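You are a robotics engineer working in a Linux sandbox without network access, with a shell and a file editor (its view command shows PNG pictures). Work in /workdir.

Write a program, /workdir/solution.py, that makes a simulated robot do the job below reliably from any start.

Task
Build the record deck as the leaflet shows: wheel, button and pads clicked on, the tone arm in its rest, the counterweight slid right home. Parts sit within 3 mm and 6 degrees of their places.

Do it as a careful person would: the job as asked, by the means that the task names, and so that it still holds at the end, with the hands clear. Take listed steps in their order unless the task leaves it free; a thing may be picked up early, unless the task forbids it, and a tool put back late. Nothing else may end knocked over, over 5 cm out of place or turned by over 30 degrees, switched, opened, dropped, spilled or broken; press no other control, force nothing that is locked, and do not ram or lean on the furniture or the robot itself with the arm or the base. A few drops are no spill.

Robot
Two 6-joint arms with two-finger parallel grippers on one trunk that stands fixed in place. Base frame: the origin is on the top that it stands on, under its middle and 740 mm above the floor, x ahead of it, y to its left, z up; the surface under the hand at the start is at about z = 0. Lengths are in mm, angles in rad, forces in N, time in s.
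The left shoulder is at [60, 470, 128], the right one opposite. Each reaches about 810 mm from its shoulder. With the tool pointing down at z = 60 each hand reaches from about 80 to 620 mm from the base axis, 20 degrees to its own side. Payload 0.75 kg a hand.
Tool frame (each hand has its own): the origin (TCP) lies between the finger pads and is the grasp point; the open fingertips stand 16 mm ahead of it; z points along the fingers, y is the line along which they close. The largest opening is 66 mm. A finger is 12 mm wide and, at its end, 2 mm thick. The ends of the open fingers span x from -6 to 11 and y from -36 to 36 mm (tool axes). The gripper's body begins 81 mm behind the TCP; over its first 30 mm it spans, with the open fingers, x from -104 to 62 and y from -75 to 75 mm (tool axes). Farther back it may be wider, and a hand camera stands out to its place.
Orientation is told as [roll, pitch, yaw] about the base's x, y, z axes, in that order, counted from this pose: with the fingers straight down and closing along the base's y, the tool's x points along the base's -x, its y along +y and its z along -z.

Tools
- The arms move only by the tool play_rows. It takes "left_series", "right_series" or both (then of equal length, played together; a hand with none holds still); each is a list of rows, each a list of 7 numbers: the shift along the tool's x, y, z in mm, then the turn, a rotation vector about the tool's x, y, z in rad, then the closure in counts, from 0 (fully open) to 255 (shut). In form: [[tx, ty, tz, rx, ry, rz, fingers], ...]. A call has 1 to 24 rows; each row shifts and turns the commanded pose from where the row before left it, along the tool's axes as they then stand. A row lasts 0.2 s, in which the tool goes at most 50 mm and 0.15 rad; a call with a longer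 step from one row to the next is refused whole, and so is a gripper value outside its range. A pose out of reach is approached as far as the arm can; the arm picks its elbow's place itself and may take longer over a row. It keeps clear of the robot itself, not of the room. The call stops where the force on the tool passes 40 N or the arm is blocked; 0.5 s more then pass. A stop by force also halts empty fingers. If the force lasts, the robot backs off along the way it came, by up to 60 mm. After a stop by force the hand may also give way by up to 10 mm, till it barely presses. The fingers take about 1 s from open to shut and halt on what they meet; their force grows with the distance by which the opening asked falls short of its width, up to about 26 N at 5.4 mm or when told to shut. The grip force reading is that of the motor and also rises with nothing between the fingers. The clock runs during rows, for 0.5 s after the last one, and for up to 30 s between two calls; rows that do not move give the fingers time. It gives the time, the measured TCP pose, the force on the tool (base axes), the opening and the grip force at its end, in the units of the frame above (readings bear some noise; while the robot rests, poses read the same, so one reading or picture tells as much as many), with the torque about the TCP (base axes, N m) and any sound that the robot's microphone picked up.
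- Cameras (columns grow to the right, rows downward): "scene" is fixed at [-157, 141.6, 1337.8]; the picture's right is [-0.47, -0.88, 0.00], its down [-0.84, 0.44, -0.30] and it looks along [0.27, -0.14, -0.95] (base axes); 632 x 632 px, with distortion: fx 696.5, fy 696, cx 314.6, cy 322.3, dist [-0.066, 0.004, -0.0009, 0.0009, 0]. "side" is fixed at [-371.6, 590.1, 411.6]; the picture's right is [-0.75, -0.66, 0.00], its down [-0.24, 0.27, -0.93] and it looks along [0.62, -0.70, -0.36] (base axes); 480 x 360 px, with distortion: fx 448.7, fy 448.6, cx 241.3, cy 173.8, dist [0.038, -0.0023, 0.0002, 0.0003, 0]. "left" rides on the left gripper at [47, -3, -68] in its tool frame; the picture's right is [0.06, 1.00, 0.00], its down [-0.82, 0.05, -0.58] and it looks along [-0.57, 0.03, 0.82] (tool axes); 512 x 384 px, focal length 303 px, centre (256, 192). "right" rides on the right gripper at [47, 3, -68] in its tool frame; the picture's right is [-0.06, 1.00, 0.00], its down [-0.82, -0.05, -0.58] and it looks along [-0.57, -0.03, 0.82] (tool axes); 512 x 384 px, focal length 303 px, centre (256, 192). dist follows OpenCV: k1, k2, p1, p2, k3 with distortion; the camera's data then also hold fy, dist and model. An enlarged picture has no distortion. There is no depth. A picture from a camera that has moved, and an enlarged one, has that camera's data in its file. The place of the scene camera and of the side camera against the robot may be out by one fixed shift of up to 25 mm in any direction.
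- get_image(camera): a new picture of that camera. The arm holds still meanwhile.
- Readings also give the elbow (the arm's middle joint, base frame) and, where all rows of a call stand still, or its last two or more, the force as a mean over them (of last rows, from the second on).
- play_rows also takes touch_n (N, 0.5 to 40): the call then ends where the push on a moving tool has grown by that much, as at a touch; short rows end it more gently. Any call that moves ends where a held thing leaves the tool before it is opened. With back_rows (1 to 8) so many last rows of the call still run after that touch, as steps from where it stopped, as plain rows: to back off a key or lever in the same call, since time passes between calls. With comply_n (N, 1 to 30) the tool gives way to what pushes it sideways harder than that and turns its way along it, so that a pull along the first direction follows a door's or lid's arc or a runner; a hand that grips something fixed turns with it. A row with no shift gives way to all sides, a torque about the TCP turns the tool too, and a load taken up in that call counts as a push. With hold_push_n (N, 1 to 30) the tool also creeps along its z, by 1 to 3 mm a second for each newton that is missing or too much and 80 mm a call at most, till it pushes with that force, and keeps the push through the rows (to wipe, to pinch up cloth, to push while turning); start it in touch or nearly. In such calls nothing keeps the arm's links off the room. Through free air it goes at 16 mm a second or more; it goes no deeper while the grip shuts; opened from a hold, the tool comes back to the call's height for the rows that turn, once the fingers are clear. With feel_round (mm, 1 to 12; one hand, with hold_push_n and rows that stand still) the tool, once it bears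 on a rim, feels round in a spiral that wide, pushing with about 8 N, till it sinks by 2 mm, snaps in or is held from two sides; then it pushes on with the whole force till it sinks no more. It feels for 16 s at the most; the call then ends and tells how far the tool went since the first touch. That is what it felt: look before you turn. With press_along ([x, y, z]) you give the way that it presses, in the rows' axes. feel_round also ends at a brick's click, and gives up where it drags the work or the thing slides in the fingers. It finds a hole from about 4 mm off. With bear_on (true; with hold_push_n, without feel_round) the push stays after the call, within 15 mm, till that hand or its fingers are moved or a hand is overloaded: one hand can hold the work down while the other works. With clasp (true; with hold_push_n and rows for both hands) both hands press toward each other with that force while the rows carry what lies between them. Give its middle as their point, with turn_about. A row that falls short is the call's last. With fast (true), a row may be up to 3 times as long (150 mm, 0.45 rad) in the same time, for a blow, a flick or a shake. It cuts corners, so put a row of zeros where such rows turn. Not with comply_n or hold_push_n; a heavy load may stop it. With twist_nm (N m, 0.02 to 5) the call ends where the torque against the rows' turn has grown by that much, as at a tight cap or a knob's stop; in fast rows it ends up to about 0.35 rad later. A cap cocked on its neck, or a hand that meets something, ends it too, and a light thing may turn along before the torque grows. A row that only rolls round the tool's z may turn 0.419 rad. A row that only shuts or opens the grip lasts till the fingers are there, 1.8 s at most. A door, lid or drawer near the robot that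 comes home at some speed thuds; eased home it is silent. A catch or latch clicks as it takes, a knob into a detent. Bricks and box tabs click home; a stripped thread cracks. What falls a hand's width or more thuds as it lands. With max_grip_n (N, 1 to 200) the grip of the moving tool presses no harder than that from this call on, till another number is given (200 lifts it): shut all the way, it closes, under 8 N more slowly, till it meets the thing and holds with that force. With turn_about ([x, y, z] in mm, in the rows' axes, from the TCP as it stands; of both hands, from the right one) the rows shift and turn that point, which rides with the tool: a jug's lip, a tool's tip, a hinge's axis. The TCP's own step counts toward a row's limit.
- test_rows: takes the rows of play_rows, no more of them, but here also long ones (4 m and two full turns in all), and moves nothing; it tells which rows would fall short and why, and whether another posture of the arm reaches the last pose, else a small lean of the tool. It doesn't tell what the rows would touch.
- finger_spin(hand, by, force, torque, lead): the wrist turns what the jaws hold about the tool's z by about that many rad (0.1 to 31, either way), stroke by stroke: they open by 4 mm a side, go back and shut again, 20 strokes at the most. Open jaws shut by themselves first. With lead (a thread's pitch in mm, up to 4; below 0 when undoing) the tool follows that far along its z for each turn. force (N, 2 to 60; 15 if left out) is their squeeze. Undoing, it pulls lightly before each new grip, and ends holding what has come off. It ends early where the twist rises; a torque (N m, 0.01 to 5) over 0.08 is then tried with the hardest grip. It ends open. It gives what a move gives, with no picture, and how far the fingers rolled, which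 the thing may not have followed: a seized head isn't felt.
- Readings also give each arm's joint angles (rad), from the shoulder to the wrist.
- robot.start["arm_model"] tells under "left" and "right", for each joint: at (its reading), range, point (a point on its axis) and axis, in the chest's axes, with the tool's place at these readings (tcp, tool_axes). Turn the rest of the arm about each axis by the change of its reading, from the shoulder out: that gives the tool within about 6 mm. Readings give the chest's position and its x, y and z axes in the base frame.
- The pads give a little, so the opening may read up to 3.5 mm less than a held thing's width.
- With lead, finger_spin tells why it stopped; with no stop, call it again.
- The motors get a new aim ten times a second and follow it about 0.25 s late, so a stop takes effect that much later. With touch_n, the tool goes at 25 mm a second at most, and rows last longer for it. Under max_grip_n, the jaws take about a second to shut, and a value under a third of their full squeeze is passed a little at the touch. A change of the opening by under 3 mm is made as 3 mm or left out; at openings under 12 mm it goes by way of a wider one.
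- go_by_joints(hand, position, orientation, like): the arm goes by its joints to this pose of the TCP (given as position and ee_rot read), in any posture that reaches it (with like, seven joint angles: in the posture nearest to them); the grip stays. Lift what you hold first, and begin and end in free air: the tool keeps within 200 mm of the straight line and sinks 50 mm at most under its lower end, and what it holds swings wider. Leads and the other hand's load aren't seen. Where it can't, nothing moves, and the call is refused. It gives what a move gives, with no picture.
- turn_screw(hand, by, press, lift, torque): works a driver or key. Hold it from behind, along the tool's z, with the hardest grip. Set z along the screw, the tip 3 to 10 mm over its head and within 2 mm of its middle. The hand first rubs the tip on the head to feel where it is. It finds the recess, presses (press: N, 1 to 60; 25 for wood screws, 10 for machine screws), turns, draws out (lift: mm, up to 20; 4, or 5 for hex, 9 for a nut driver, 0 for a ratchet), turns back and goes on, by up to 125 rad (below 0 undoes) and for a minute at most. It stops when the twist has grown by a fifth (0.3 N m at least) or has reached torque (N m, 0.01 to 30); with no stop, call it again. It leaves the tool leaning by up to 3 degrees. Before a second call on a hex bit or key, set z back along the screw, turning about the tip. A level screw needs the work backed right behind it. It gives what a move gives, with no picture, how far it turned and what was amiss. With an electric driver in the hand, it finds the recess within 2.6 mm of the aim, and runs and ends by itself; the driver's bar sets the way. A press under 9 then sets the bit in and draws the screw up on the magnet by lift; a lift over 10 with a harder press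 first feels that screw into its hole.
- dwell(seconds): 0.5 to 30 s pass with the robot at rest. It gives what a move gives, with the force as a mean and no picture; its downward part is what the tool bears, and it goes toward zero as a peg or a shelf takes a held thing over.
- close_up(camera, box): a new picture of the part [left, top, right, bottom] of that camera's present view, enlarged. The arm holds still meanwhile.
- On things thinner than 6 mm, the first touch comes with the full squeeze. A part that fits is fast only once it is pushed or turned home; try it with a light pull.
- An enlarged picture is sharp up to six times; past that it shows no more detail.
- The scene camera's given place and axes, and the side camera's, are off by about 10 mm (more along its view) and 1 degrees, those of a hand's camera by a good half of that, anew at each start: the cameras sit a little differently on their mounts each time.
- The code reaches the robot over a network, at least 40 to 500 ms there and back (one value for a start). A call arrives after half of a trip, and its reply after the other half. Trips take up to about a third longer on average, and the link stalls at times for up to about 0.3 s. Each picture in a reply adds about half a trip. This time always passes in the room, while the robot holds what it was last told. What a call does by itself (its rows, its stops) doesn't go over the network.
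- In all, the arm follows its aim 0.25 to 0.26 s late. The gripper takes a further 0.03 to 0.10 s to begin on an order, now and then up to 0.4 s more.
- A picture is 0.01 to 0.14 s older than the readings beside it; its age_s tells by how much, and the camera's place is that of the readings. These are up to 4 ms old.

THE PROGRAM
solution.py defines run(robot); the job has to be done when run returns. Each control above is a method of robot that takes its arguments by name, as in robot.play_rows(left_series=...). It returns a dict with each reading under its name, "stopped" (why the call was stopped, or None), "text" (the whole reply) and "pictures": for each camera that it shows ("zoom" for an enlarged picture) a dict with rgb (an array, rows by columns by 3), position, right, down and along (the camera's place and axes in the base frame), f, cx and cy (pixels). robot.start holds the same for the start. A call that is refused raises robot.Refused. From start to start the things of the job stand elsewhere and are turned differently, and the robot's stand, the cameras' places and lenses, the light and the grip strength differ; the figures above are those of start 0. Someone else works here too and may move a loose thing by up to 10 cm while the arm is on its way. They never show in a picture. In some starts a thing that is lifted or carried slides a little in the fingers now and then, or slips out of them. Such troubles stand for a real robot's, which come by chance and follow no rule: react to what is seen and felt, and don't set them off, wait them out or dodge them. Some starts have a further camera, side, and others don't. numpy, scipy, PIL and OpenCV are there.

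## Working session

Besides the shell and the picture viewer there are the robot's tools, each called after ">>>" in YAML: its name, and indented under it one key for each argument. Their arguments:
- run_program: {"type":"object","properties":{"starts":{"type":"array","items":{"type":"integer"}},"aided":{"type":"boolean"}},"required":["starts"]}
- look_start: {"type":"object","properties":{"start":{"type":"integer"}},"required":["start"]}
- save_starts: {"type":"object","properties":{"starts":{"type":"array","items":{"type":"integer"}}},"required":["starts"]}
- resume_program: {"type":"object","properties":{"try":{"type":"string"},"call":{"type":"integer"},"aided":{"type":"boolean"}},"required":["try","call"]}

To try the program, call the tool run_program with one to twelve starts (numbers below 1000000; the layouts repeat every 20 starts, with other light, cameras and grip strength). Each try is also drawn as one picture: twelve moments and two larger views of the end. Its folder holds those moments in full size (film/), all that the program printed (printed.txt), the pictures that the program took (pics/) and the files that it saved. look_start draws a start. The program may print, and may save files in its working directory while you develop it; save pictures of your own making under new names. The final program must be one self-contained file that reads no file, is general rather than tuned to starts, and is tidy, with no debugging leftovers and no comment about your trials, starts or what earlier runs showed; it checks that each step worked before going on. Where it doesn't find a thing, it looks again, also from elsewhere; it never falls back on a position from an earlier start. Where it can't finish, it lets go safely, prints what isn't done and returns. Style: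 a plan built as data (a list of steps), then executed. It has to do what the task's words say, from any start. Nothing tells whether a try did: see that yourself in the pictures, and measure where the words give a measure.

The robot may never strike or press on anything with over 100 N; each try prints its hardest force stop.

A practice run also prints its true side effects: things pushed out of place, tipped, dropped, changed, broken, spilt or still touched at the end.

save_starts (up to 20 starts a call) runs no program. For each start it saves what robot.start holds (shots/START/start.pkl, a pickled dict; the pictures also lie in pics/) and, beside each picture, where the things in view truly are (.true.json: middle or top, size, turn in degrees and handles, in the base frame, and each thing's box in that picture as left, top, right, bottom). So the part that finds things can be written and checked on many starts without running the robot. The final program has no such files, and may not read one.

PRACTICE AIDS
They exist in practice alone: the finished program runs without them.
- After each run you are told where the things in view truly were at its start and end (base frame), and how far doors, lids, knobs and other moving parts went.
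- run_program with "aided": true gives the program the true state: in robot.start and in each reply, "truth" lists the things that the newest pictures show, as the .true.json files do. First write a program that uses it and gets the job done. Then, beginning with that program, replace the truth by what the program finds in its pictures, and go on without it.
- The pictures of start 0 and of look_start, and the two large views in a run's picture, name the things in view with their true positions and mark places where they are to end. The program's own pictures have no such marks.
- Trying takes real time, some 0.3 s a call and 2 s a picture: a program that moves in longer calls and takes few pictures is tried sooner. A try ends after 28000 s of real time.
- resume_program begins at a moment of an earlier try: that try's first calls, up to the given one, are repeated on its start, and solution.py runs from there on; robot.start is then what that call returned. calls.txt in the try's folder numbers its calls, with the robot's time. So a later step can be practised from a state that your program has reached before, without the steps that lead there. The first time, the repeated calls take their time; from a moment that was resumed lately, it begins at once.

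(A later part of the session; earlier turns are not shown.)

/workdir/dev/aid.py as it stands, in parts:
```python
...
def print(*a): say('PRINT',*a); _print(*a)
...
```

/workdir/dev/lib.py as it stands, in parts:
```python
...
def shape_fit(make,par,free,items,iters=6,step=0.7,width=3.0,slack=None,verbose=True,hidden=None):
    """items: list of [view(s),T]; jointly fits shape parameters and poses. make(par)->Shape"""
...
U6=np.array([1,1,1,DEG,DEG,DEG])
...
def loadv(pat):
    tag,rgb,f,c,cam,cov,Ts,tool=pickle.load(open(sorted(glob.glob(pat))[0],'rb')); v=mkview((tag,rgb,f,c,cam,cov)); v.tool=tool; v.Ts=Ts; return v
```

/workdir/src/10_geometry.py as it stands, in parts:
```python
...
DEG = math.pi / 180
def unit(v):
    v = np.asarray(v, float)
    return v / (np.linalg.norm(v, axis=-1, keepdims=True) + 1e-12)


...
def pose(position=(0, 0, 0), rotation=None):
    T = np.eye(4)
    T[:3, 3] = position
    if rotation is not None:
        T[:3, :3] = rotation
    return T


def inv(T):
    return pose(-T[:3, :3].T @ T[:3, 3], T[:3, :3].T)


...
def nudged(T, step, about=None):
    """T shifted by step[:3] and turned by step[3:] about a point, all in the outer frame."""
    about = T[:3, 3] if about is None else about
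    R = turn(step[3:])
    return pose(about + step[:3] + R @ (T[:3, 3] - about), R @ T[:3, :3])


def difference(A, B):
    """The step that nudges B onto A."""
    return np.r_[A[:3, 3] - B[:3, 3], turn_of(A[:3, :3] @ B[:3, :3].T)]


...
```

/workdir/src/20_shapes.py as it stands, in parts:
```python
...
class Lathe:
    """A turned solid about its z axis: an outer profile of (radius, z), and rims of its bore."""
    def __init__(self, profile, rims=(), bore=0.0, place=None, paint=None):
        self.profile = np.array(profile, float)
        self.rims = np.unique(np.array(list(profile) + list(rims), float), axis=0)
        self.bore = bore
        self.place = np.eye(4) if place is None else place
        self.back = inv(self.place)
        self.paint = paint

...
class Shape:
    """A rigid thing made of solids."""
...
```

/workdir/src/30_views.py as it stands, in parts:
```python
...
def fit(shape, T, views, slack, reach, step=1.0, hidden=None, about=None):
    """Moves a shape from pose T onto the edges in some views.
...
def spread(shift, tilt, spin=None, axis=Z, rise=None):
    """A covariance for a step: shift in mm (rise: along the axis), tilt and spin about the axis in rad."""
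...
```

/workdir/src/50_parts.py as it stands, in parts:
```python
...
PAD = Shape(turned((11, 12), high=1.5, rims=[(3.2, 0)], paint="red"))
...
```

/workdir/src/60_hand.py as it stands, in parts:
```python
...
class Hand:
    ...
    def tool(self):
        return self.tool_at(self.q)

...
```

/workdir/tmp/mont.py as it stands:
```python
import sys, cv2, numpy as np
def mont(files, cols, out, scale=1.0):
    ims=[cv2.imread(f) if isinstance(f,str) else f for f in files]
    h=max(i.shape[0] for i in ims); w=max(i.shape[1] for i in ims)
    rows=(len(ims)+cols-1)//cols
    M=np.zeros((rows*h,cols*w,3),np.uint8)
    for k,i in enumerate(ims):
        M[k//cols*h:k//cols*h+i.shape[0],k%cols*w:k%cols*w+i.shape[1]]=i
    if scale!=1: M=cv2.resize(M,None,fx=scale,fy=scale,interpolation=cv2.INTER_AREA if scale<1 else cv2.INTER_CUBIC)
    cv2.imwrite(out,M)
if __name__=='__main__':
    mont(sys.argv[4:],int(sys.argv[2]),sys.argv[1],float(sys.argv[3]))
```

```bash
cd /workdir && cat dev/lib.py dev/data.py dev/exp11.py dev/plan1.py; ls runs | tail -30; ls tmp | head -80; cat shots/0/pics/000_scene.true.json | head -60
```

```text
import glob, json, os, sys, pickle, time
import numpy as np, cv2
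np.set_printoptions(precision=3,suppress=True,linewidth=170)
for _f in sorted(glob.glob('/workdir/src/*.py')):
    exec(compile(open(_f).read(),_f,'exec'))
sys.path.insert(0,'/workdir/tmp')
from mont import mont
def loadpic(path):
    path=path[:-4] if path.endswith('.png') else path
    d=json.load(open(path+'.json')); d={k:(np.array(v) if isinstance(v,list) else v) for k,v in d.items()}
    d['rgb']=cv2.imread(path+'.png')[:,:,::-1].copy(); return d
def draw(view,items,scale=1,step=0.5):
    im=np.clip(view.rgb[:,:,::-1],0,255).astype(np.uint8).copy()
    if scale!=1: im=cv2.resize(im,None,fx=scale,fy=scale,interpolation=cv2.INTER_CUBIC)
    for it in items:
        shape,T=it[:2]; col=it[2] if len(it)>2 else (255,0,255)
        px=seen_edges(shape,T,view,step)[2]
        for p in px:
            x,y=np.round((p+.5)*scale-.5).astype(int); im[y,x]=col
    return im
def darkmask(view):
    g=cv2.GaussianBlur(view.rgb.max(2),(0,0),1.5)<45
    n,l,st,_=cv2.connectedComponentsWithStats(g.astype(np.uint8))
    m=np.isin(l,[i for i in range(1,n) if st[i,4]>4000]).astype(np.uint8)
    view.covered=cv2.dilate(m,np.ones((15,15),np.uint8))
def shape_fit(make,par,free,items,iters=6,step=0.7,width=3.0,slack=None,verbose=True,hidden=None):
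    """items: list of [view(s),T]; jointly fits shape parameters and poses. make(par)->Shape"""
    par=dict(par); slack=spread(20,0.2) if slack is None else slack; st=np.linalg.inv(slack)
    T0=[i[1].copy() for i in items]
    for it in range(iters):
        H=np.eye(len(free))*1.0; g=np.zeros(len(free)); keepers=[]; res=[]
        for item,Ta in zip(items,T0):
            st=np.linalg.inv(item[2] if len(item)>2 else slack)
            views,T=item[:2]; views=views if isinstance(views,list) else [views]
            A=st.copy(); B=np.zeros((6,len(free))); a=-st@difference(T,Ta)
            for view in views:
                eye=apply(inv(T),view.eye); ex=getattr(view,'extra',{})
                sh=make({**par,**ex}); others=[make({**par,**ex,k:par[k]+0.02}) for k in free]
                def raw(s):
                    ps=[x.outline(eye,step) for x in s.solids]; return [np.vstack(p) for p in zip(*ps)]
                P,Tn=raw(sh); seen=~sh.hides(P,eye)&(sh.depth(P)<0.06); P,Tn=P[seen],Tn[seen]
                W=apply(T,P); px,nn,keep=view.trace(W,Tn@T[:3,:3].T); P,Tn,W,px,nn=P[keep],Tn[keep],W[keep],px[keep],nn[keep]
                if len(P)<5: continue
                rows=edge_rows(view,W,nn,T[:3,3]); cols=[]
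                from scipy.spatial import cKDTree
                for o in others:
                    Q,_=raw(o); _,ix=cKDTree(Q).query(P); d=Q[ix]-P; d-=Tn*(d*Tn).sum(1)[:,None]
                    d[np.linalg.norm(d,axis=1)>0.06]=0
                    cols.append((rows[:,:3]*(d@T[:3,:3].T)).sum(1)/0.02)
                C=np.array(cols).T
                wd=width*(2 if it<iters//3 else 1)
                pl,sg=edge_peaks(view,px,nn,1.5*wd); w=sg*np.exp(-.5*(pl/(wd*.45))**2); tg=(w*pl).sum(1)/(w.sum(1)+1e-9); tr=w.max(1)/(w.max(1)+.25)
                A+=rows.T@(rows*tr[:,None]); B+=rows.T@(C*tr[:,None]); a+=rows.T@(tr*tg); H+=C.T@(C*tr[:,None]); g+=C.T@(tr*tg); res.append((tr*tg**2).sum()/tr.sum())
            Ai=np.linalg.inv(A); H-=B.T@Ai@B; g-=B.T@Ai@a; keepers.append((Ai,B,a))
        d=np.linalg.solve(H,g)
        for k,x in zip(free,d): par[k]+=x
        for item,(Ai,B,a) in zip(items,keepers): item[1]=nudged(item[1],Ai@(a-B@d))
    if verbose:
        sd=np.sqrt(np.diag(np.linalg.inv(H)))
        print('rms px',np.sqrt(np.mean(res)).round(3),' '.join(f'{k}={par[k]:.2f}({s:.2f})' for k,s in zip(free,sd)))
    return par

def weight_torques(hand, q):
    places, axes, T = chain(hand, q)
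    middles = places + (np.vstack([places[1:], T[:3, 3]]) - places) * np.array([[0, 0.7, 0.5, 0.5, 0.5, -0.3]]).T
    weights = np.array([0, 0.8, 0.33, 0.4, 0.12, 0.55]) * 9.81e-3
    levers = np.array([weights[j:] @ (middles[j:] - places[j]) for j in range(6)])
    return axes[:, 1] * levers[:, 0] - axes[:, 0] * levers[:, 1]
U6=np.array([1,1,1,DEG,DEG,DEG])
def mkview(rec):
    name,rgb,f,c,cam,cov=rec[:6]
    v=View(dict(rgb=rgb,f=f,cx=c[0]+.5,cy=c[1]+.5,position=cam[:3,3],right=cam[:3,0],down=cam[:3,1],along=cam[:3,2])); v.covered=cov; v.name=name; return v
def truth_frame(state):
    p=[t for t in state['truth'] if 'plinth' in t['name']][0]['centre']
    return state['plinth']@inv(pose((p[0],p[1],38)))
def ortho(v,T,z,half=(160,130),s=3):
    a,b=np.meshgrid(np.arange(half[0]*s,-half[0]*s,-1)/s,np.arange(half[1]*s,-half[1]*s,-1)/s,indexing='ij')
    P=apply(T,np.stack([a,b,0*a+z],-1)); im=cv2.remap(v.rgb[:,:,::-1].astype(np.uint8),v.pixels(P).astype(np.float32),None,cv2.INTER_CUBIC)
    for k in range(-200,201,20):
        for j in range(-200,201,20): cv2.circle(im,((half[1]-j)*s,(half[0]-k)*s),2 if k%100 or j%100 else 4,(255,0,0),-1)
    return im
def loadv(pat):
    tag,rgb,f,c,cam,cov,Ts,tool=pickle.load(open(sorted(glob.glob(pat))[0],'rb')); v=mkview((tag,rgb,f,c,cam,cov)); v.tool=tool; v.Ts=Ts; return v
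exec(open('/workdir/dev/lib.py').read()); exec(open('/workdir/dev/world.py').read())
STARTS=[21,23,24,25,26,28,29,31,32,35,38,39]
def big(p): return {**p,'rgb':cv2.imdecode(p['rgb'],1)}
def data(s):
    D=pickle.load(open(f'/workdir/runs/032_start{s}/data.pkl','rb')); D['start']['pictures']={k:big(v) for k,v in D['start']['pictures'].items()}
    for k in('scene','whole'): D[k]=big(D[k])
    D['tiles']=[big(t) for t in D['tiles']]; D['cal']=[(*c[:3],big(c[3])) for c in D['cal']]; D['above']=[(*a[:3],big(a[3]),[big(t) for t in a[4]]) for a in D['above']]
    return D
class Stub:
    def __init__(s,D): s.start=D['start']
def small(p): return {k:(cv2.imencode('.png',np.asarray(v,np.uint8))[1] if k=='rgb' else v) for k,v in p.items()}
def tiles(robot,camera,whole,low,high,scale):
    side=whole.size*min(1,whole.f/(whole.eye[2]*scale)); out=[]
    grid=np.array([(x,y,0) for x in np.arange(low[0],high[0]+1,10) for y in np.arange(low[1],high[1]+1,10)],float)
    px=whole.pixels(grid); px=px[whole.shows(px,-8)]
    lo,hi=np.maximum(px.min(0),0),np.minimum(px.max(0),whole.size); n=np.ceil((hi-lo-.1*side)/(.9*side)).astype(int)
    for c in itertools.product(*[np.linspace(lo[k],max(lo[k],hi[k]-side[k]),max(n[k],1)) for k in(0,1)]):
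        c=np.minimum(c,whole.size-side)
        if ((px>c+.05*side)&(px<c+.95*side)).all(1).any():
            out.append(small(robot.close_up(camera=camera,box=[int(round(v)) for v in(*c,*(c+side))])['pictures']['zoom']))
    return out
def experiment(robot):
    shop=Shop(robot); tr=robot.start['truth']; p=[t for t in tr if 'plinth' in t['name']][0]['centre']; P=pose((p[0],p[1],38))
    relief=Relief(fixtures(P)+[Thing('all',Shape(block((-200,-480,0),(290,480,85))),shifted(P,-Z*38))])
    D=dict(start={k:v for k,v in robot.start.items() if k not in('pictures','text')},cal=[],above=[]); D['start']['pictures']={k:small(v) for k,v in robot.start['pictures'].items()}
    for h in shop.hands: go(h,PARK[h.name],relief)
    r=robot.get_image(camera='scene'); D['scene']=small(r['pictures']['scene']); D['truth']=r['truth']; D['parked']=[h.q for h in shop.hands]
    D['whole']=small(robot.close_up(camera='scene',box=[0,0,632,632])['pictures']['zoom'])
    D['tiles']=tiles(robot,'scene',View(r['pictures']['scene']),(0,-520),(580,500),2.0)
    for h in shop.hands:
        side=1 if h.name=='left' else -1
        for k,(off,yaw,lean,dist) in enumerate((((0,30),0,0,280),((-10,60),50,-5,250),((0,30),-50,0,260),((10,-30),0,25,300),((0,90),20,-15,260),((0,-40),-10,5,250))):
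            tgt=apply(P,(off[0],off[1]*side,0))
            if go(h,view_pose(h,tgt,azimuth(h,tgt)+yaw*DEG,lean*DEG,dist),relief):
                D['cal'].append((h.name,h.q,h.opening,small(robot.get_image(camera=h.name)['pictures'][h.name])))
        for xy in((220,-260),(420,-300)) if side<0 else((170,280),):
            tgt=np.array([*xy,0.])
            if go(h,view_pose(h,tgt,azimuth(h,tgt),-15*DEG,330),relief):
                r=robot.get_image(camera=h.name); v=h.view_of(r['pictures'][h.name])
                D['above'].append((h.name,h.q,h.opening,small(r['pictures'][h.name]),tiles(robot,h.name,v,tgt[:2]-170,tgt[:2]+170,1.8)))
        go(h,PARK[h.name],relief)
    D['truth_end']=robot.get_image(camera='scene')['truth']
    pickle.dump(D,open('data.pkl','wb')); say(len(D['tiles']),len(D['cal']),[len(a[4]) for a in D['above']])
exec(open('/workdir/dev/lib.py').read()); exec(open('/workdir/dev/world.py').read())
class R: pass
for s in map(int,sys.argv[1:]):
    r=R(); r.start=pickle.load(open(f'shots/{s}/start.pkl','rb')); hands=[Hand(r,n) for n in('left','right')]
    th=true_things(load_truth(s)); out=[]; t0=time.time()
    for st in PLAN:
        t=th[st.part]; k=kind_of(st.part); seat=th[st.onto].T@st.seat; rel=Relief([x for x in th.values() if x is not t])
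        tg=Station([seat@S for S in k.turns],rel,seat[:3,2],min(10,st.depth-6) if seat[2,2]>.9 else 0)
        for it in range(3):
            so=Station(k.aliases(t.T),rel); c=best_carry(hands,k,so,tg)
            d=best_detour(hands,k,so,tg,c.cost-2 if c else math.inf) if c is None or c.cost>10 else None
            c=d or c
            out.append(st.part[:4]+('*' if d else '')+(' NONE' if c is None else ' %s%.0f(%.0f,%.0f) l%.0f'%(c.hand.name[0],c.cost,c.take.cost,c.leave.cost,angle_between(c.grasp.tool[:3,2],-Z)/DEG)+(' s%d'%c.leave.short if c.leave.short else '')))
            if not d: break
            t.T=d.leave.part; out[-1]+=' at %s tilt %.0f'%(t.T[:3,3].round(),angle_between(t.T[:3,2],Z)/DEG)
        t.T=seat
    print(s,'%.0fs'%(time.time()-t0),'|'.join(out),flush=True)
024_start0
025_start0
026_start0
027_start0
028_start0
029_start0
029_start13
030_start0
030_start13
031_start0
031_start13
032_start21
032_start23
032_start24
032_start25
032_start26
032_start28
032_start29
032_start31
032_start32
032_start35
032_start38
032_start39
033_start0
033_start13
033_start2
033_start7
034_start0
034_start13
034_start2
a0.png
a1.png
a2.png
a3.png
a4.png
a5.png
base.py
cal21.pkl
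cal23.pkl
cal24.pkl
cal25.pkl
cal26.pkl
cal28.pkl
cal29.pkl
cal31.pkl
cal32.pkl
cal35.pkl
cal38.pkl
cal39.pkl
calib.pkl
calib2.pkl
calib3.pkl
ed.py
fread.pkl
m.png
m1.png
m2.png
mo21.png
mo23.png
mo24.png
mo25.png
mo26.png
mo28.png
mo29.png
mo31.png
mo32.png
mo35.png
mo38.png
mo39.png
mont.py
o.txt
p1.txt
p2.txt
step21.pkl
step23.pkl
step24.pkl
step25.pkl
step26.pkl
step28.pkl
step29.pkl
step31.pkl
step32.pkl
step35.pkl
step38.pkl
step39.pkl
t.py
{"time_s": 0.0, "things": [{"name": "brass bearing", "centre": [186.0, -220.0, 24.0], "size": [24.0, 23.0, 31.0], "yaw": -107.0, "tilt": 0, "foot_top_z": [8.0, 39.0], "box": [384, 281, 397, 296]}, {"name": "platter spindle", "centre": [419.0, -274.0, 45.0], "size": [20.0, 20.0, 73.0], "yaw": -104.0, "tilt": 0, "foot_top_z": [8.0, 81.0], "box": [351, 172, 362, 192]}, {"name": "spoked platter", "centre": [340.0, 250.0, 31.0], "size": [176.0, 176.0, 21.0], "yaw": -90.0, "tilt": 0, "foot_top_z": [20.0, 41.0], "box": [98, 290, 188, 372]}, {"name": "arm pillar", "centre": [434.0, -340.0, 44.0], "size": [24.0, 24.0, 72.0], "yaw": 39.0, "tilt": 0, "foot_top_z": [8.0, 80.0], "box": [374, 153, 386, 174]}, {"name": "arm rest", "centre": [395.0, -235.0, 44.0], "size": [17.0, 16.0, 72.0], "yaw": -90.0, "tilt": 0, "foot_top_z": [8.0, 80.0], "box": [341, 187, 351, 207]}, {"name": "silver tone arm", "centre": [306.0, -375.0, 30.0], "size": [22.0, 176.0, 23.0], "yaw": -90.0, "tilt": 0, "foot_top_z": [19.0, 42.0], "box": [403, 173, 452, 244]}, {"name": "counterweight", "centre": [357.0, -269.0, 19.0], "size": [22.0, 12.0, 22.0], "yaw": 109.0, "tilt": 0, "foot_top_z": [8.0, 30.0], "box": [362, 206, 374, 218]}, {"name": "drive wheel", "centre": [131.0, -294.0, 12.0], "size": [23.0, 23.0, 30.0], "yaw": 165.0, "tilt": 90, "foot_top_z": [0.0, 23.0], "box":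 [428, 290, 441, 306]}, {"name": "cream start button", "centre": [322.0, -310.0, 17.0], "size": [26.0, 26.0, 17.0], "yaw": -84.0, "tilt": 0, "foot_top_z": [8.0, 25.0], "box": [388, 211, 401, 225]}, {"name": "red record pad", "centre": [151.0, 316.0, 10.0], "size": [22.0, 22.0, 12.0], "yaw": 73.0, "tilt": 28, "foot_top_z": [-2.0, 22.0], "box": [149, 428, 160, 441]}, {"name": "red record pad", "centre": [42.0, 289.0, 6.0], "size": [22.0, 22.0, 12.0], "yaw": -117.0, "tilt": 0, "foot_top_z": [0.0, 12.0], "box": [186, 473, 199, 486]}, {"name": "red record pad", "centre": [204.0, 147.0, 14.0], "size": [22.0, 22.0, 12.0], "yaw": -2.0, "tilt": 0, "foot_top_z": [8.0, 20.0], "box": [216, 363, 227, 375]}, {"name": "record deck plinth", "centre": [270.0, -30.0, 26.0], "size": [270.0, 200.0, 52.0], "yaw": -90.0, "tilt": 0, "foot_top_z": [0.0, 52.0], "box": [202, 226, 370, 373]}, {"name": "leaflet", "centre": [562.0, 11.0, 133.0], "size": [420.0, 193.0, 265.0], "yaw": -90.0, "tilt": 0, "foot_top_z": [0.0, 265.0], "box": [61, 57, 314, 277]}, {"name": "parts board", "centre": [300.0, -310.0, 17.0], "size": [220.0, 280.0, 34.0], "yaw": -90.0, "tilt": 0, "foot_top_z": [0.0, 34.0], "box": [320, 154, 480, 309]}, {"name": "parts board", "centre": [300.0, 250.0, 14.0], "size": [220.0, 280.0, 28.0], "yaw": -90.0, "tilt": 0, "foot_top_z": [0.0, 28.0], "box": [76, 282, 235, 442]}]}
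```

View /workdir/start0/pics/000_scene.png

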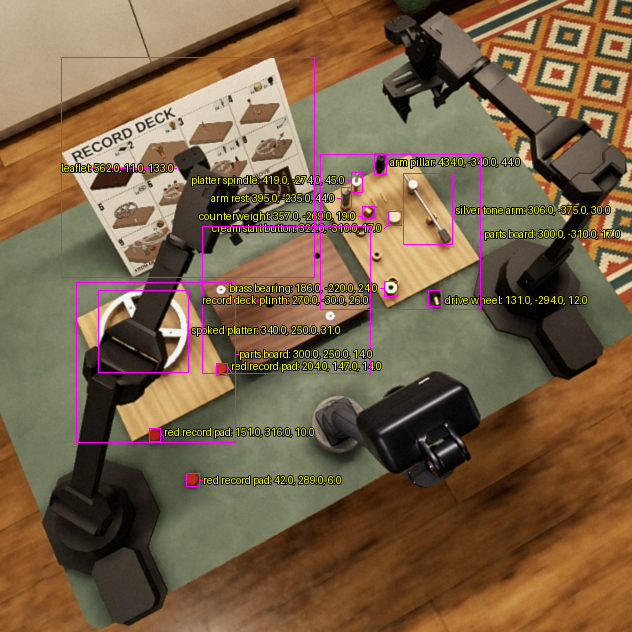

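```bash
cd /workdir && grep -n "pad" runs/034_start0/log.txt | cut -c1-200 | head -20; echo; awk '/== pad 1/,/== rest/' runs/034_start0/log.txt | cut -c1-230 | head -60
```

```text
3:lying pad 1 0.68 low 2.0
40:== pad 1 clock 206.2
44:PRINT pad 1: the left arm fell short
45:located pad 1 [154.1 318.3   4.7]
47:lying pad 1 0.69 low 2.0
48:== pad 2 clock 231.5
62:== pad 3 clock 284.4
66:PRINT pad 3: the left arm has no clear way
71:located pad 3 [417.2 465.    0. ]
121:PRINT seated ['bearing', 'spindle', 'platter', 'pad 2', 'rest', 'pillar', 'tone arm', 'weight']

== pad 1 clock 206.2
 confirm #128 s0.68 d(-0.9 -0.8 0.5 -0.2 -0.8 -0.2) v23  
 # 129 play_rows | left hand out of reach, approached as far as the arm can: row 3 (row 3: the arm would meet the robot's body; short by 9.0 mm and 0.0 rad)
take #129  left cost 7.6 lean 0 w22 op40 short0 tool(3.0 0.0 16.6) !! the left arm fell short
PRINT pad 1: the left arm fell short
located pad 1 [154.1 318.3   4.7]
face #137   
lying pad 1 0.69 low 2.0
== pad 2 clock 231.5
 confirm #141 s0.66 d(-0.9 -1.9 1.5 -0.0 -0.1 -0.0) v25  
 inspect #146 s0.26 h0 d(-0.2 -0.8 -1.1 -0.0 -0.2 0.0) v26 open 19.0 
take #146  left cost 7.9 lean 12 w22 op40 short0 tool(5.3 0.0 17.4) 
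refit #149 s0.55 d(0.8 -1.2 0.0 -0.0 0.0 -0.3) v27  
inspect #151 s0.29 h0 d(0.0 0.1 0.1 0.2 -0.0 -0.0) v28 open 19.0 
 settle #155  (1.0 -0.4 5.7) (-0.6 -0.5 5.9) (0.1 0.3 5.7) 
 inspect #157 s0.59 h1 d(-0.5 -0.0 0.2 -0.4 -0.2 0.1) v29 open 20.6 
slip_on #157  True (0.6 0.9 -2.8) F(1.0 -1.6 0.8) 
 # 166 play_rows | heard: snap
drive #166  (0.0 0.5 13.6) (0.6 0.3 10.1) (0.2 -0.7 8.8)2 (2.1 -2.6 6.1)5 (2.7 -3.7 4.4)5 (3.2 -4.0 2.5)7 (3.2 -4.3 0.9)9 (3.6 -4.2 0.4)11 (4.1 -4.4 -1.0)15 F(3.5 0.9 13.0) 
let go at (4.4 2.7 -12.9) rot(3.3 5.3 78.5) F(3.5 0.9 13.0)
 refit #170 s0.24 d(2.3 -0.2 -0.0 -0.0 0.0 7.3) v31  
standing_out #170 s0.68 d(-0.0 0.5 -3.1 -0.1 2.1 -0.0) v32 -3.1 
== pad 3 clock 284.4
 confirm #174 s0.72 d(0.1 -0.8 1.0 0.2 -0.0 -0.0) v33  
 inspect #179 s0.39 h6 d(2.3 3.1 -0.3 22.5 -15.0 -0.3) v34 open 18.8 
take #179  left cost 8.1 lean 12 w22 op40 short0 tool(5.3 0.0 17.4) 
PRINT pad 3: the left arm has no clear way
inspect #182 s0.37 h0 d(-0.0 0.0 -0.0 -0.0 0.0 -0.0) v35 open 18.8 
 let go at (-538.4 -39.9 -66.3) rot(0.1 0.1 98.2) F(2.0 -1.4 5.6)
 confirm #187 s0.69 d(-5.8 0.7 0.6 0.0 0.0 0.0) v36  
set_down #187   
located pad 3 [417.2 465.    0. ]
== rest clock 315.4
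```

```bash
cd /workdir && awk '/== pillar/,/== tone/' runs/034_start13/log.txt | cut -c1-230 | head -30; python3 tmp/mont.py tmp/m.png 3 1 runs/034_start13/v05[6-9]*.jpg runs/034_start13/v06[0-1]*.jpg; tail -2 runs/034_start*/log.txt | cut -c1-200
```

```text
== pillar clock 470.3
 confirm #285 s0.73 d(-0.6 -0.4 0.1 -0.1 -0.1 -0.0) v56  
 inspect #290 s0.24 h1 d(-3.7 -5.4 -5.9 -9.1 6.4 0.1) v57 open 16.5 
take #290  right cost 3.1 lean 0 w18 op36 short0 tool(3.0 0.0 53.8) 
refit #293 s0.78 d(-0.2 0.2 -0.0 0.0 0.0 0.2) v58  
inspect #295 s0.28 h7 d(15.1 20.9 10.7 26.7 -17.4 -1.3) v59 open 16.5 
 settle #299  (-0.0 0.7 9.3) (-0.2 -0.8 9.5) (0.4 0.0 11.2) 
slip_on #302  False (3.1 0.3 7.9) (2.6 0.4 7.5) (1.7 0.6 6.5) F(-4.6 -7.4 -0.9) 
inspect #304 s0.25 h3 d(2.2 3.5 3.8 6.2 -3.9 -0.4) v60 open 16.5 
 settle #310  (1.3 -0.1 7.8) (1.2 0.5 8.9) (-0.4 0.6 10.0) (0.5 -0.2 10.4) (-0.1 -0.2 10.7) 
 inspect #312 s0.26 h1 d(2.8 2.6 0.2 0.9 -1.8 -0.1) v61 open 16.5 
slip_on #312  False (3.7 -1.1 -2.7) F(4.1 4.6 2.0) 
inspect #314 s0.26 h0 d(0.0 -0.0 -0.0 -0.0 -0.0 -0.0) v62 open 16.5 
 settle #317  (0.3 0.3 6.9) (-0.0 0.2 7.0) 
 inspect #319 s0.27 h0 d(0.1 0.0 -0.0 -0.0 -0.2 0.0) v63 open 16.5 
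slip_on #319  True (-0.8 -0.2 -3.7) F(-1.3 -1.6 -0.7) 
drive #324  (-0.2 -0.4 16.4) (-0.1 -0.5 9.2)3 (0.3 -0.5 3.5) (0.3 -0.3 2.3) (0.1 -0.3 -3.0)4 F(-2.3 -3.9 -0.7) 
let go at (-0.8 -1.9 -2.9) rot(-1.5 2.6 59.7) F(-2.3 -3.9 -0.7)
standing_out #328 s0.13 d(-0.1 -0.1 5.8 0.2 -0.3 0.0) v65 None 
PRINT pillar: it isn't on its seat
located pillar [ 327.8 -106.5   53.4]
face #337   
lying pillar 0.81 low 37.1
PRINT seated ['bearing', 'spindle', 'platter', 'pad 1', 'pad 3', 'rest']
calls 339 real 821.5941586494446 cpu 80.304562485tail: option used in invalid context -- 2
```

View /workdir/tmp/m.png

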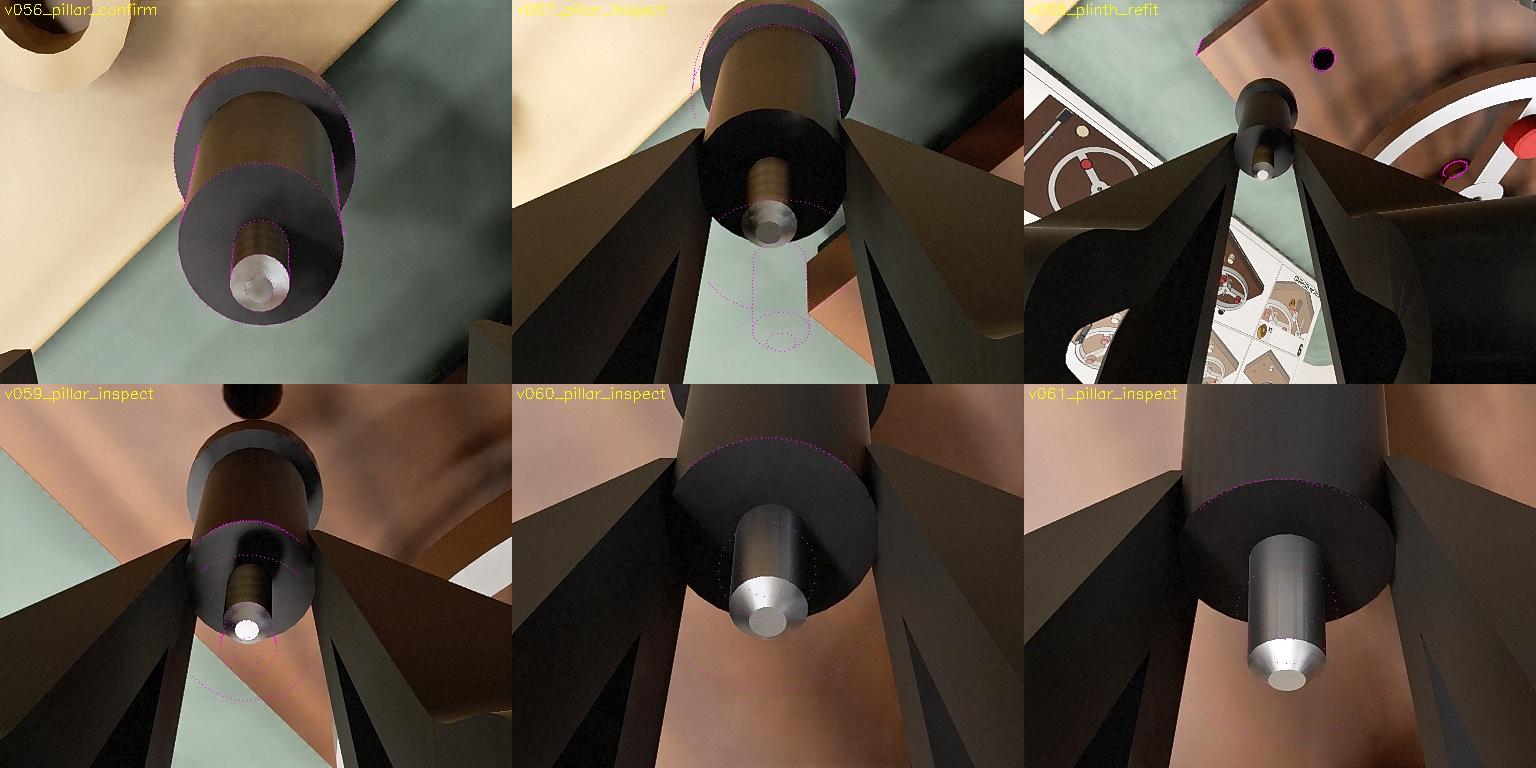

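```bash
cd /workdir && python3 tmp/mont.py tmp/m.png 3 1 runs/034_start0/v02[6-9]*.jpg runs/034_start0/v03[3-4]*.jpg; ls runs/03[34]*/*inspect.pkl | wc -l; grep -h "inspect" runs/03[34]*/log.txt | awk '{print $3,$4}' | sort | uniq -c | awk '{printf "%s:%s/%s ",$1,$2,$3}'; for f in runs/034*/log.txt; do tail -n1 $f; done
```

```text
231
1:s0.24/h0 1:s0.24/h1 1:s0.25/h3 6:s0.26/h0 3:s0.26/h1 2:s0.27/h0 2:s0.28/h0 1:s0.28/h7 6:s0.29/h0 2:s0.30/h0 1:s0.30/h1 4:s0.31/h0 1:s0.31/h6 2:s0.32/h0 1:s0.33/h0 1:s0.33/h1 1:s0.34/h0 1:s0.35/h0 1:s0.37/h0 1:s0.38/h6 1:s0.39/h0 1:s0.39/h6 1:s0.44/h0 2:s0.45/h0 1:s0.46/h0 2:s0.47/h0 1:s0.48/h0 1:s0.48/h1 2:s0.49/h0 1:s0.50/h0 1:s0.50/h1 1:s0.51/h0 1:s0.52/h0 1:s0.52/h1 1:s0.52/h2 2:s0.53/h0 2:s0.54/h0 6:s0.55/h0 5:s0.56/h0 5:s0.57/h0 8:s0.58/h0 4:s0.59/h0 4:s0.59/h1 6:s0.60/h0 7:s0.61/h0 3:s0.61/h1 7:s0.62/h0 2:s0.62/h1 9:s0.63/h0 1:s0.63/h1 6:s0.64/h0 4:s0.64/h1 2:s0.65/h0 1:s0.65/h6 11:s0.66/h0 4:s0.66/h1 12:s0.67/h0 4:s0.68/h0 11:s0.69/h0 4:s0.69/h1 1:s0.69/h2 1:s0.69/h6 7:s0.70/h0 8:s0.71/h0 1:s0.71/h1 3:s0.72/h0 1:s0.72/h2 8:s0.73/h0 1:s0.73/h1 1:s0.74/h0 4:s0.75/h0 2:s0.76/h0 2:s0.78/h0 2:s0.79/h0 1:s0.82/h0 1:s0.85/h0 calls 302 real 680.6877036094666 cpu 87.594122244
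calls 339 real 821.5941586494446 cpu 80.304562485
calls 368 real 963.3825304508209 cpu 92.700774025
```

View /workdir/tmp/m.png

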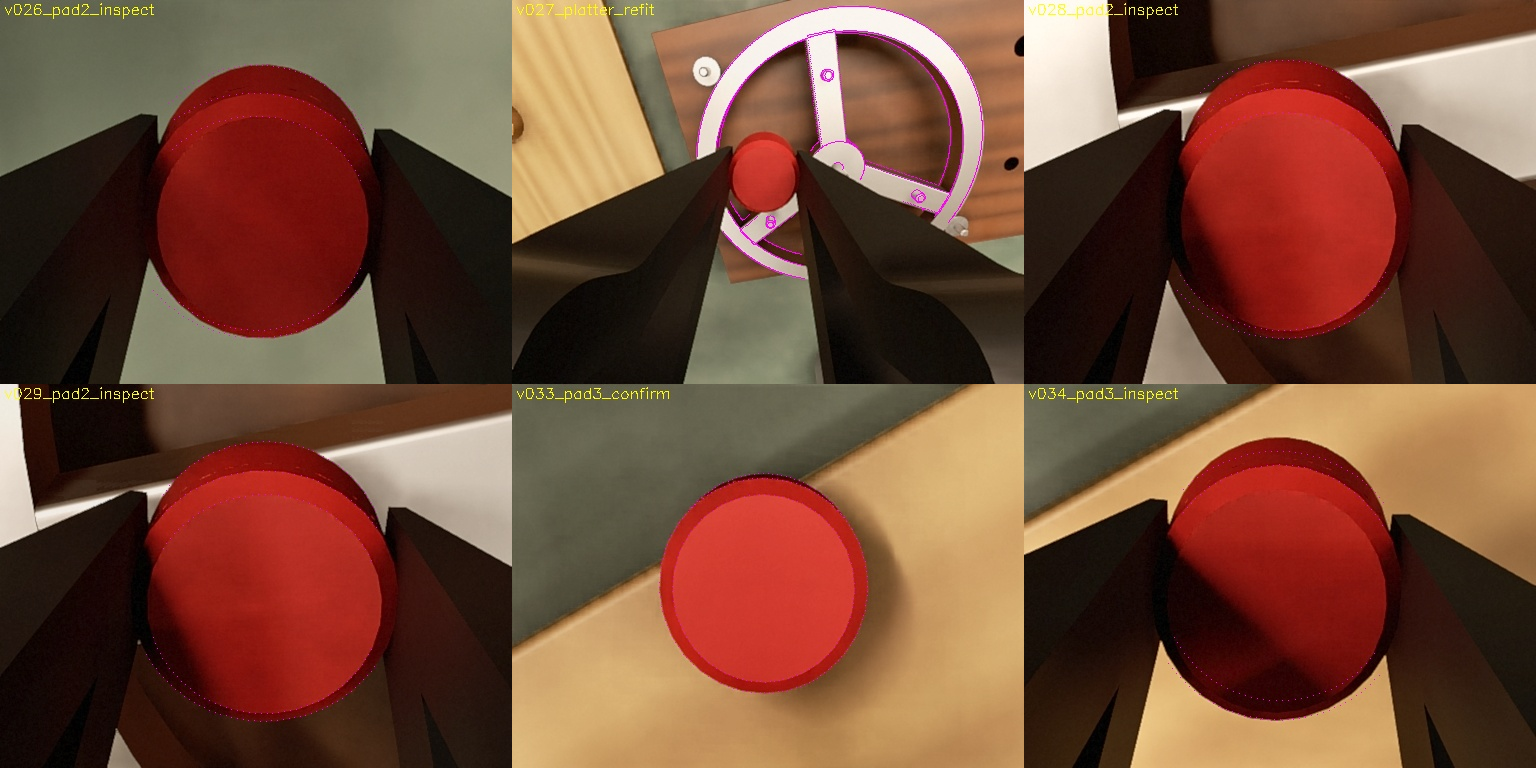

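```bash
cd /workdir && cat > tmp/t.py <<'E'
exec(open('/workdir/dev/lib.py').read())
import re as _re
rows=[]
for f in sorted(glob.glob('runs/03[34]*/*pad*_inspect.pkl'))+sorted(glob.glob('runs/03[34]*/*pad*_confirm.pkl')):
    v=loadv(f); T=v.Ts[0]
    best=max((fit(PAD,nudged(T,np.r_[v.camera[:3,2]*d,v.camera[:3,0]*a*DEG]),[v],spread(3,4*DEG),2,.5) for d in(-3,0,3) for a in(-20,-10,0,10,20)),key=lambda f:f.evidence)
    rows.append((best.support,f,v,best.T)); print(f[5:],'%.2f'%best.support,'%.2f'%fit(PAD,T,[v],spread(.01,.001),.5,.5).support,(difference(inv(v.tool)@best.T,inv(v.tool)@T)/U6).round(1))
good=[[v,T] for s,f,v,T in rows if s>.4]
mk=lambda p:Shape(Lathe([(11,0),(11,p['a']),(p['r'],p['h'])]))
shape_fit(mk,dict(a=10.5,r=9.5,h=12),['a','r','h'],good,iters=9,width=4)
E
time python3 tmp/t.py | cut -c1-150 | tail -75
```

```text
033_start13/v091_pad3_inspect.pkl 0.33 0.26 [ 0.7  1.4 -2.5 -3.1 -9.2 -0.7]
033_start13/v092_pad3_inspect.pkl 0.66 0.66 [-0.  0.  0. -0. -0. -0.]
033_start13/v096_pad3_inspect.pkl 0.66 0.67 [ 0. -0. -0.  0.  0. -0.]
033_start13/v099_pad3_inspect.pkl 0.65 0.65 [ 0.  -0.   0.   0.1  0.1 -0. ]
033_start13/v100_pad3_inspect.pkl 0.63 0.64 [ 0.  -0.  -0.   0.1  0.  -0. ]
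033_start7/v044_pad1_inspect.pkl 0.29 0.30 [ 0.  -0.  -0.   0.3  0.  -0. ]
033_start7/v047_pad1_inspect.pkl 0.29 0.27 [  0.3   0.1  -2.8  -1.2 -23.7   0.1]
033_start7/v048_pad1_inspect.pkl 0.51 0.51 [ 0.   0.   0.  -0.1  0.   0. ]
033_start7/v062_pad2_inspect.pkl 0.32 0.33 [ 0.1 -0.3 -0.1  2.5 -0.1  0. ]
033_start7/v065_pad2_inspect.pkl 0.36 0.29 [  0.3  -0.2  -2.    0.1 -10.8   0.1]
033_start7/v066_pad2_inspect.pkl 0.53 0.53 [-0.  0.  0. -0. -0. -0.]
033_start7/v072_pad2_inspect.pkl 0.64 0.64 [-0. -0.  0.  0. -0.  0.]
033_start7/v075_pad2_inspect.pkl 0.63 0.63 [-0.  0.  0. -0. -0. -0.]
033_start7/v076_pad2_inspect.pkl 0.64 0.64 [ 0. -0. -0.  0.  0.  0.]
033_start7/v086_pad3_inspect.pkl 0.32 0.30 [  0.3   0.2  -2.9  -3.6 -24.2  -0.4]
033_start7/v089_pad3_inspect.pkl 0.33 0.31 [ 0.1 -0.4 -0.3  3.  -0.5 -0. ]
033_start7/v090_pad3_inspect.pkl 0.50 0.50 [-0.   0.   0.  -0.1  0.  -0. ]
033_start7/v093_pad3_inspect.pkl 0.59 0.59 [ 0.  0. -0. -0.  0. -0.]
033_start7/v096_pad3_inspect.pkl 0.60 0.60 [-0.   0.   0.  -0.1  0.  -0. ]
033_start7/v097_pad3_inspect.pkl 0.63 0.63 [ 0.   0.   0.  -0.1  0.  -0. ]
033_start7/v101_pad3_inspect.pkl 0.68 0.68 [-0. -0.  0. -0. -0.  0.]
033_start7/v104_pad3_inspect.pkl 0.66 0.66 [ 0.  0. -0. -0.  0.  0.]
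033_start7/v105_pad3_inspect.pkl 0.64 0.64 [ 0.  0. -0. -0.  0.  0.]
034_start0/v026_pad2_inspect.pkl 0.27 0.26 [-4.8  0.5  6.9  2.  16.8  0.2]
034_start0/v028_pad2_inspect.pkl 0.30 0.29 [ 0.7  0.3 -2.2  0.6 -9.2  0.3]
034_start0/v029_pad2_inspect.pkl 0.59 0.59 [-0. -0.  0.  0.  0.  0.]
034_start0/v034_pad3_inspect.pkl 0.38 0.38 [-0.   0.   0.  -0.3 -0.1  0.3]
034_start0/v035_pad3_inspect.pkl 0.37 0.37 [-0.  -0.   0.1 -0.2 -0.1  0.3]
034_start13/v025_pad1_inspect.pkl 0.31 0.30 [ 0.1 -0.4 -0.2  2.7  0.  -0. ]
034_start13/v027_pad1_inspect.pkl 0.32 0.27 [ 0.4 -0.7 -0.6  4.8  0.1 -0.7]
034_start13/v028_pad1_inspect.pkl 0.66 0.66 [ 0.  0. -0. -0.  0.  0.]
034_start13/v033_pad2_inspect.pkl 0.34 0.33 [ 0.1 -0.3 -0.2  2.1 -0.3  0. ]
034_start13/v035_pad2_inspect.pkl 0.33 0.34 [-0.  -0.2 -0.   1.1 -0.1  0. ]
034_start13/v036_pad2_inspect.pkl 0.62 0.61 [ 0.  0. -0. -0.  0. -0.]
034_start13/v042_pad3_inspect.pkl 0.32 0.30 [ 0.1 -0.4 -0.3  3.  -0.1  0. ]
034_start13/v044_pad3_inspect.pkl 0.32 0.31 [ 0.1 -0.6 -0.3  3.8 -0.3  0. ]
034_start13/v045_pad3_inspect.pkl 0.61 0.61 [-0.  0.  0. -0. -0. -0.]
034_start2/v025_pad1_inspect.pkl 0.27 0.27 [ 0.  -0.3 -0.1  2.  -0.3 -0. ]
034_start2/v027_pad1_inspect.pkl 0.27 0.27 [  0.2   0.5  -2.5  -3.8 -21.3  -0.4]
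034_start2/v028_pad1_inspect.pkl 0.59 0.59 [ 0.   0.  -0.  -0.   0.  -0.1]
034_start2/v033_pad2_inspect.pkl 0.31 0.28 [ 0.1 -0.4 -0.3  2.6 -0.   0. ]
034_start2/v035_pad2_inspect.pkl 0.35 0.33 [ 0.2 -0.2 -0.3  1.9  0.   0. ]
034_start2/v036_pad2_inspect.pkl 0.62 0.62 [ 0.   0.  -0.  -0.1  0.  -0. ]
034_start2/v041_pad3_inspect.pkl 0.30 0.31 [ 0.  -0.2 -0.   1.   0.  -0. ]
034_start2/v043_pad3_inspect.pkl 0.27 0.24 [ 0.2 -0.6 -0.5  4.4 -0.2 -0. ]
034_start2/v044_pad3_inspect.pkl 0.58 0.57 [ 0.  -0.  -0.1  0.2  0.  -0. ]
033_start0/v039_pad1_confirm.pkl 0.66 0.66 [ 0. -0. -0.  0.  0. -0.]
033_start0/v049_pad1_confirm.pkl 0.65 0.62 [-0.1  0.  -0.  -0.2 -0.5 -0. ]
033_start0/v063_pad2_confirm.pkl 0.68 0.69 [ 0.   0.  -0.  -0.1  0.  -0. ]
033_start0/v076_pad2_confirm.pkl 0.70 0.69 [ 0.   0.1  0.  -0.4  0.2 -0.1]
033_start0/v086_pad3_confirm.pkl 0.71 0.71 [ 0.   0.  -0.  -0.1 -0.  -0. ]
033_start0/v101_pad3_confirm.pkl 0.71 0.70 [ 0.   0.   0.  -0.   0.1  0. ]
033_start13/v042_pad1_confirm.pkl 0.77 0.77 [ 0. -0.  0.  0.  0.  0.]
033_start13/v054_pad1_confirm.pkl 0.72 0.70 [-0.1 -0.   0.   0.2 -0.4 -0. ]
033_start13/v064_pad2_confirm.pkl 0.75 0.75 [ 0.  -0.  -0.   0.   0.1  0. ]
033_start13/v073_pad2_confirm.pkl 0.69 0.66 [ 0.  -0.1 -0.   0.9  0.2 -0.1]
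033_start13/v087_pad3_confirm.pkl 0.68 0.68 [ 0.   0.  -0.  -0.1  0.1 -0.1]
033_start13/v095_pad3_confirm.pkl 0.76 0.75 [ 0.  -0.   0.   0.   0.   0.2]
033_start7/v043_pad1_confirm.pkl 0.71 0.71 [ 0.  0.  0. -0.  0.  0.]
033_start7/v061_pad2_confirm.pkl 0.67 0.67 [ 0.  0. -0. -0.  0.  0.]
033_start7/v071_pad2_confirm.pkl 0.68 0.68 [ 0.   0.  -0.  -0.2  0.1 -0.1]
033_start7/v085_pad3_confirm.pkl 0.70 0.70 [ 0.  -0.  -0.   0.   0.1 -0. ]
033_start7/v092_pad3_confirm.pkl 0.69 0.69 [ 0.   0.  -0.  -0.1 -0.  -0.1]
033_start7/v100_pad3_confirm.pkl 0.74 0.73 [ 0.   0.  -0.  -0.1  0.1  0. ]
034_start0/v023_pad1_confirm.pkl 0.68 0.68 [-0.  -0.   0.  -0.  -0.  -0.2]
034_start0/v025_pad2_confirm.pkl 0.66 0.66 [ 0.  0. -0. -0.  0. -0.]
034_start0/v033_pad3_confirm.pkl 0.72 0.72 [ 0.   0.  -0.  -0.1 -0.  -0. ]
034_start0/v036_pad3_confirm.pkl 0.69 0.69 [ 0. -0.  0.  0.  0.  0.]
034_start13/v024_pad1_confirm.pkl 0.76 0.76 [ 0.  -0.  -0.  -0.   0.1  0. ]
034_start13/v032_pad2_confirm.pkl 0.75 0.75 [ 0.  0.  0. -0.  0. -0.]
034_start13/v041_pad3_confirm.pkl 0.76 0.76 [ 0. -0. -0.  0.  0. -0.]
034_start2/v024_pad1_confirm.pkl 0.76 0.76 [ 0.  0. -0. -0.  0. -0.]
034_start2/v032_pad2_confirm.pkl 0.74 0.74 [ 0. -0.  0.  0.  0. -0.]
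034_start2/v040_pad3_confirm.pkl 0.69 0.69 [ 0.  0. -0. -0.  0.  0.]
rms px 0.435 a=10.55(0.02) r=9.50(0.00) h=12.19(0.03)
real	0m30.976s
user	0m29.721s
sys	0m1.272s
```

```bash
cd /workdir && sed -i 's/self.back = inv(self.place)/self.back = np.linalg.inv(self.place)/' src/20_shapes.py && cat > tmp/t.py <<'E'
exec(open('/workdir/dev/lib.py').read())
import re as _re
for f in ['033_start7/v044','033_start7/v062','033_start13/v091','034_start0/v026','034_start0/v028','034_start13/v025','034_start13/v035','034_start2/v025','034_start2/v043','034_start2/v044']:
    v=loadv('runs/'+f+'*.pkl'); T=v.Ts[0]
    op=[l.split('open')[1] for l in open('runs/'+f.split('/')[0]+'/log.txt') if ' v%d open'%int(f[-3:]) in l]
    y=v.tool[:3,1]; z=T[:3,2]; y=unit(y-z*(y@z)); T=pose(T[:3,3],np.c_[np.cross(y,z),y,z])
    mk=lambda p:Shape(Lathe([(11,0),(11,10.55),(9.5,12.1)],place=np.diag([1+p['a']/11,1-p['b']/11,1+p['c']/12,1])))
    it=[[v,T,spread(1,2*DEG)]]
    p=shape_fit(mk,dict(a=.4,b=.6,c=0),['a','b'],it,iters=9,width=6)
    print(f,op,fit(mk(p),it[0][1],[v],spread(1,2*DEG),1,.5).support,(inv(v.tool)@it[0][1])[:3,2:].T.round(2).ravel())
E
time python3 tmp/t.py | cut -c1-150 | tail -75
```

```text
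rms px 0.784 a=-0.18(0.16) b=1.14(0.11)
033_start7/v044 [' 18.7 \n'] 0.5489815046000557 [ 0.01 -0.01 -1.    2.74  0.06 15.12]
rms px 0.76 a=-0.18(0.16) b=1.11(0.11)
033_start7/v062 [' 18.7 \n'] 0.5851314611803193 [ 0.01 -0.   -1.    2.09  0.02 14.86]
rms px 0.42 a=-0.04(0.13) b=1.25(0.11)
033_start13/v091 [' 18.6 \n'] 0.658091338648223 [ 0.21 -0.   -0.98  1.24  0.1  17.94]
rms px 0.404 a=-0.02(0.13) b=0.91(0.12)
034_start0/v026 [' 19.0 \n'] 0.5912282181839241 [ 0.21  0.01 -0.98  0.5  -0.16 18.31]
rms px 0.33 a=0.03(0.14) b=0.89(0.11)
034_start0/v028 [' 19.0 \n'] 0.6175386029025498 [ 0.21  0.01 -0.98  0.31 -0.19 18.49]
rms px 0.779 a=-0.09(0.16) b=1.32(0.12)
034_start13/v025 [' 18.2 \n'] 0.6287958287936942 [ 0.   -0.   -1.    1.97  0.1  15.8 ]
rms px 0.73 a=-0.13(0.16) b=1.31(0.12)
034_start13/v035 [' 18.2 \n'] 0.6511938773480239 [ 0.01  0.   -1.    1.52  0.07 15.2 ]
rms px 0.786 a=-0.15(0.16) b=1.22(0.12)
034_start2/v025 [' 18.7 \n'] 0.5782300455530911 [ 0.    0.   -1.    3.26  0.13 14.64]
rms px 0.874 a=-0.15(0.16) b=1.26(0.12)
034_start2/v043 [' 18.5 \n'] 0.537733706686581 [ 0.    0.   -1.    3.04  0.08 15.67]
rms px 0.618 a=-0.10(0.16) b=0.12(0.13)
034_start2/v044 [' 20.6 \n'] 0.5779638472717467 [-0.    0.   -1.    2.86  0.08 16.03]
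real	0m0.747s
user	0m0.902s
sys	0m0.044s
```

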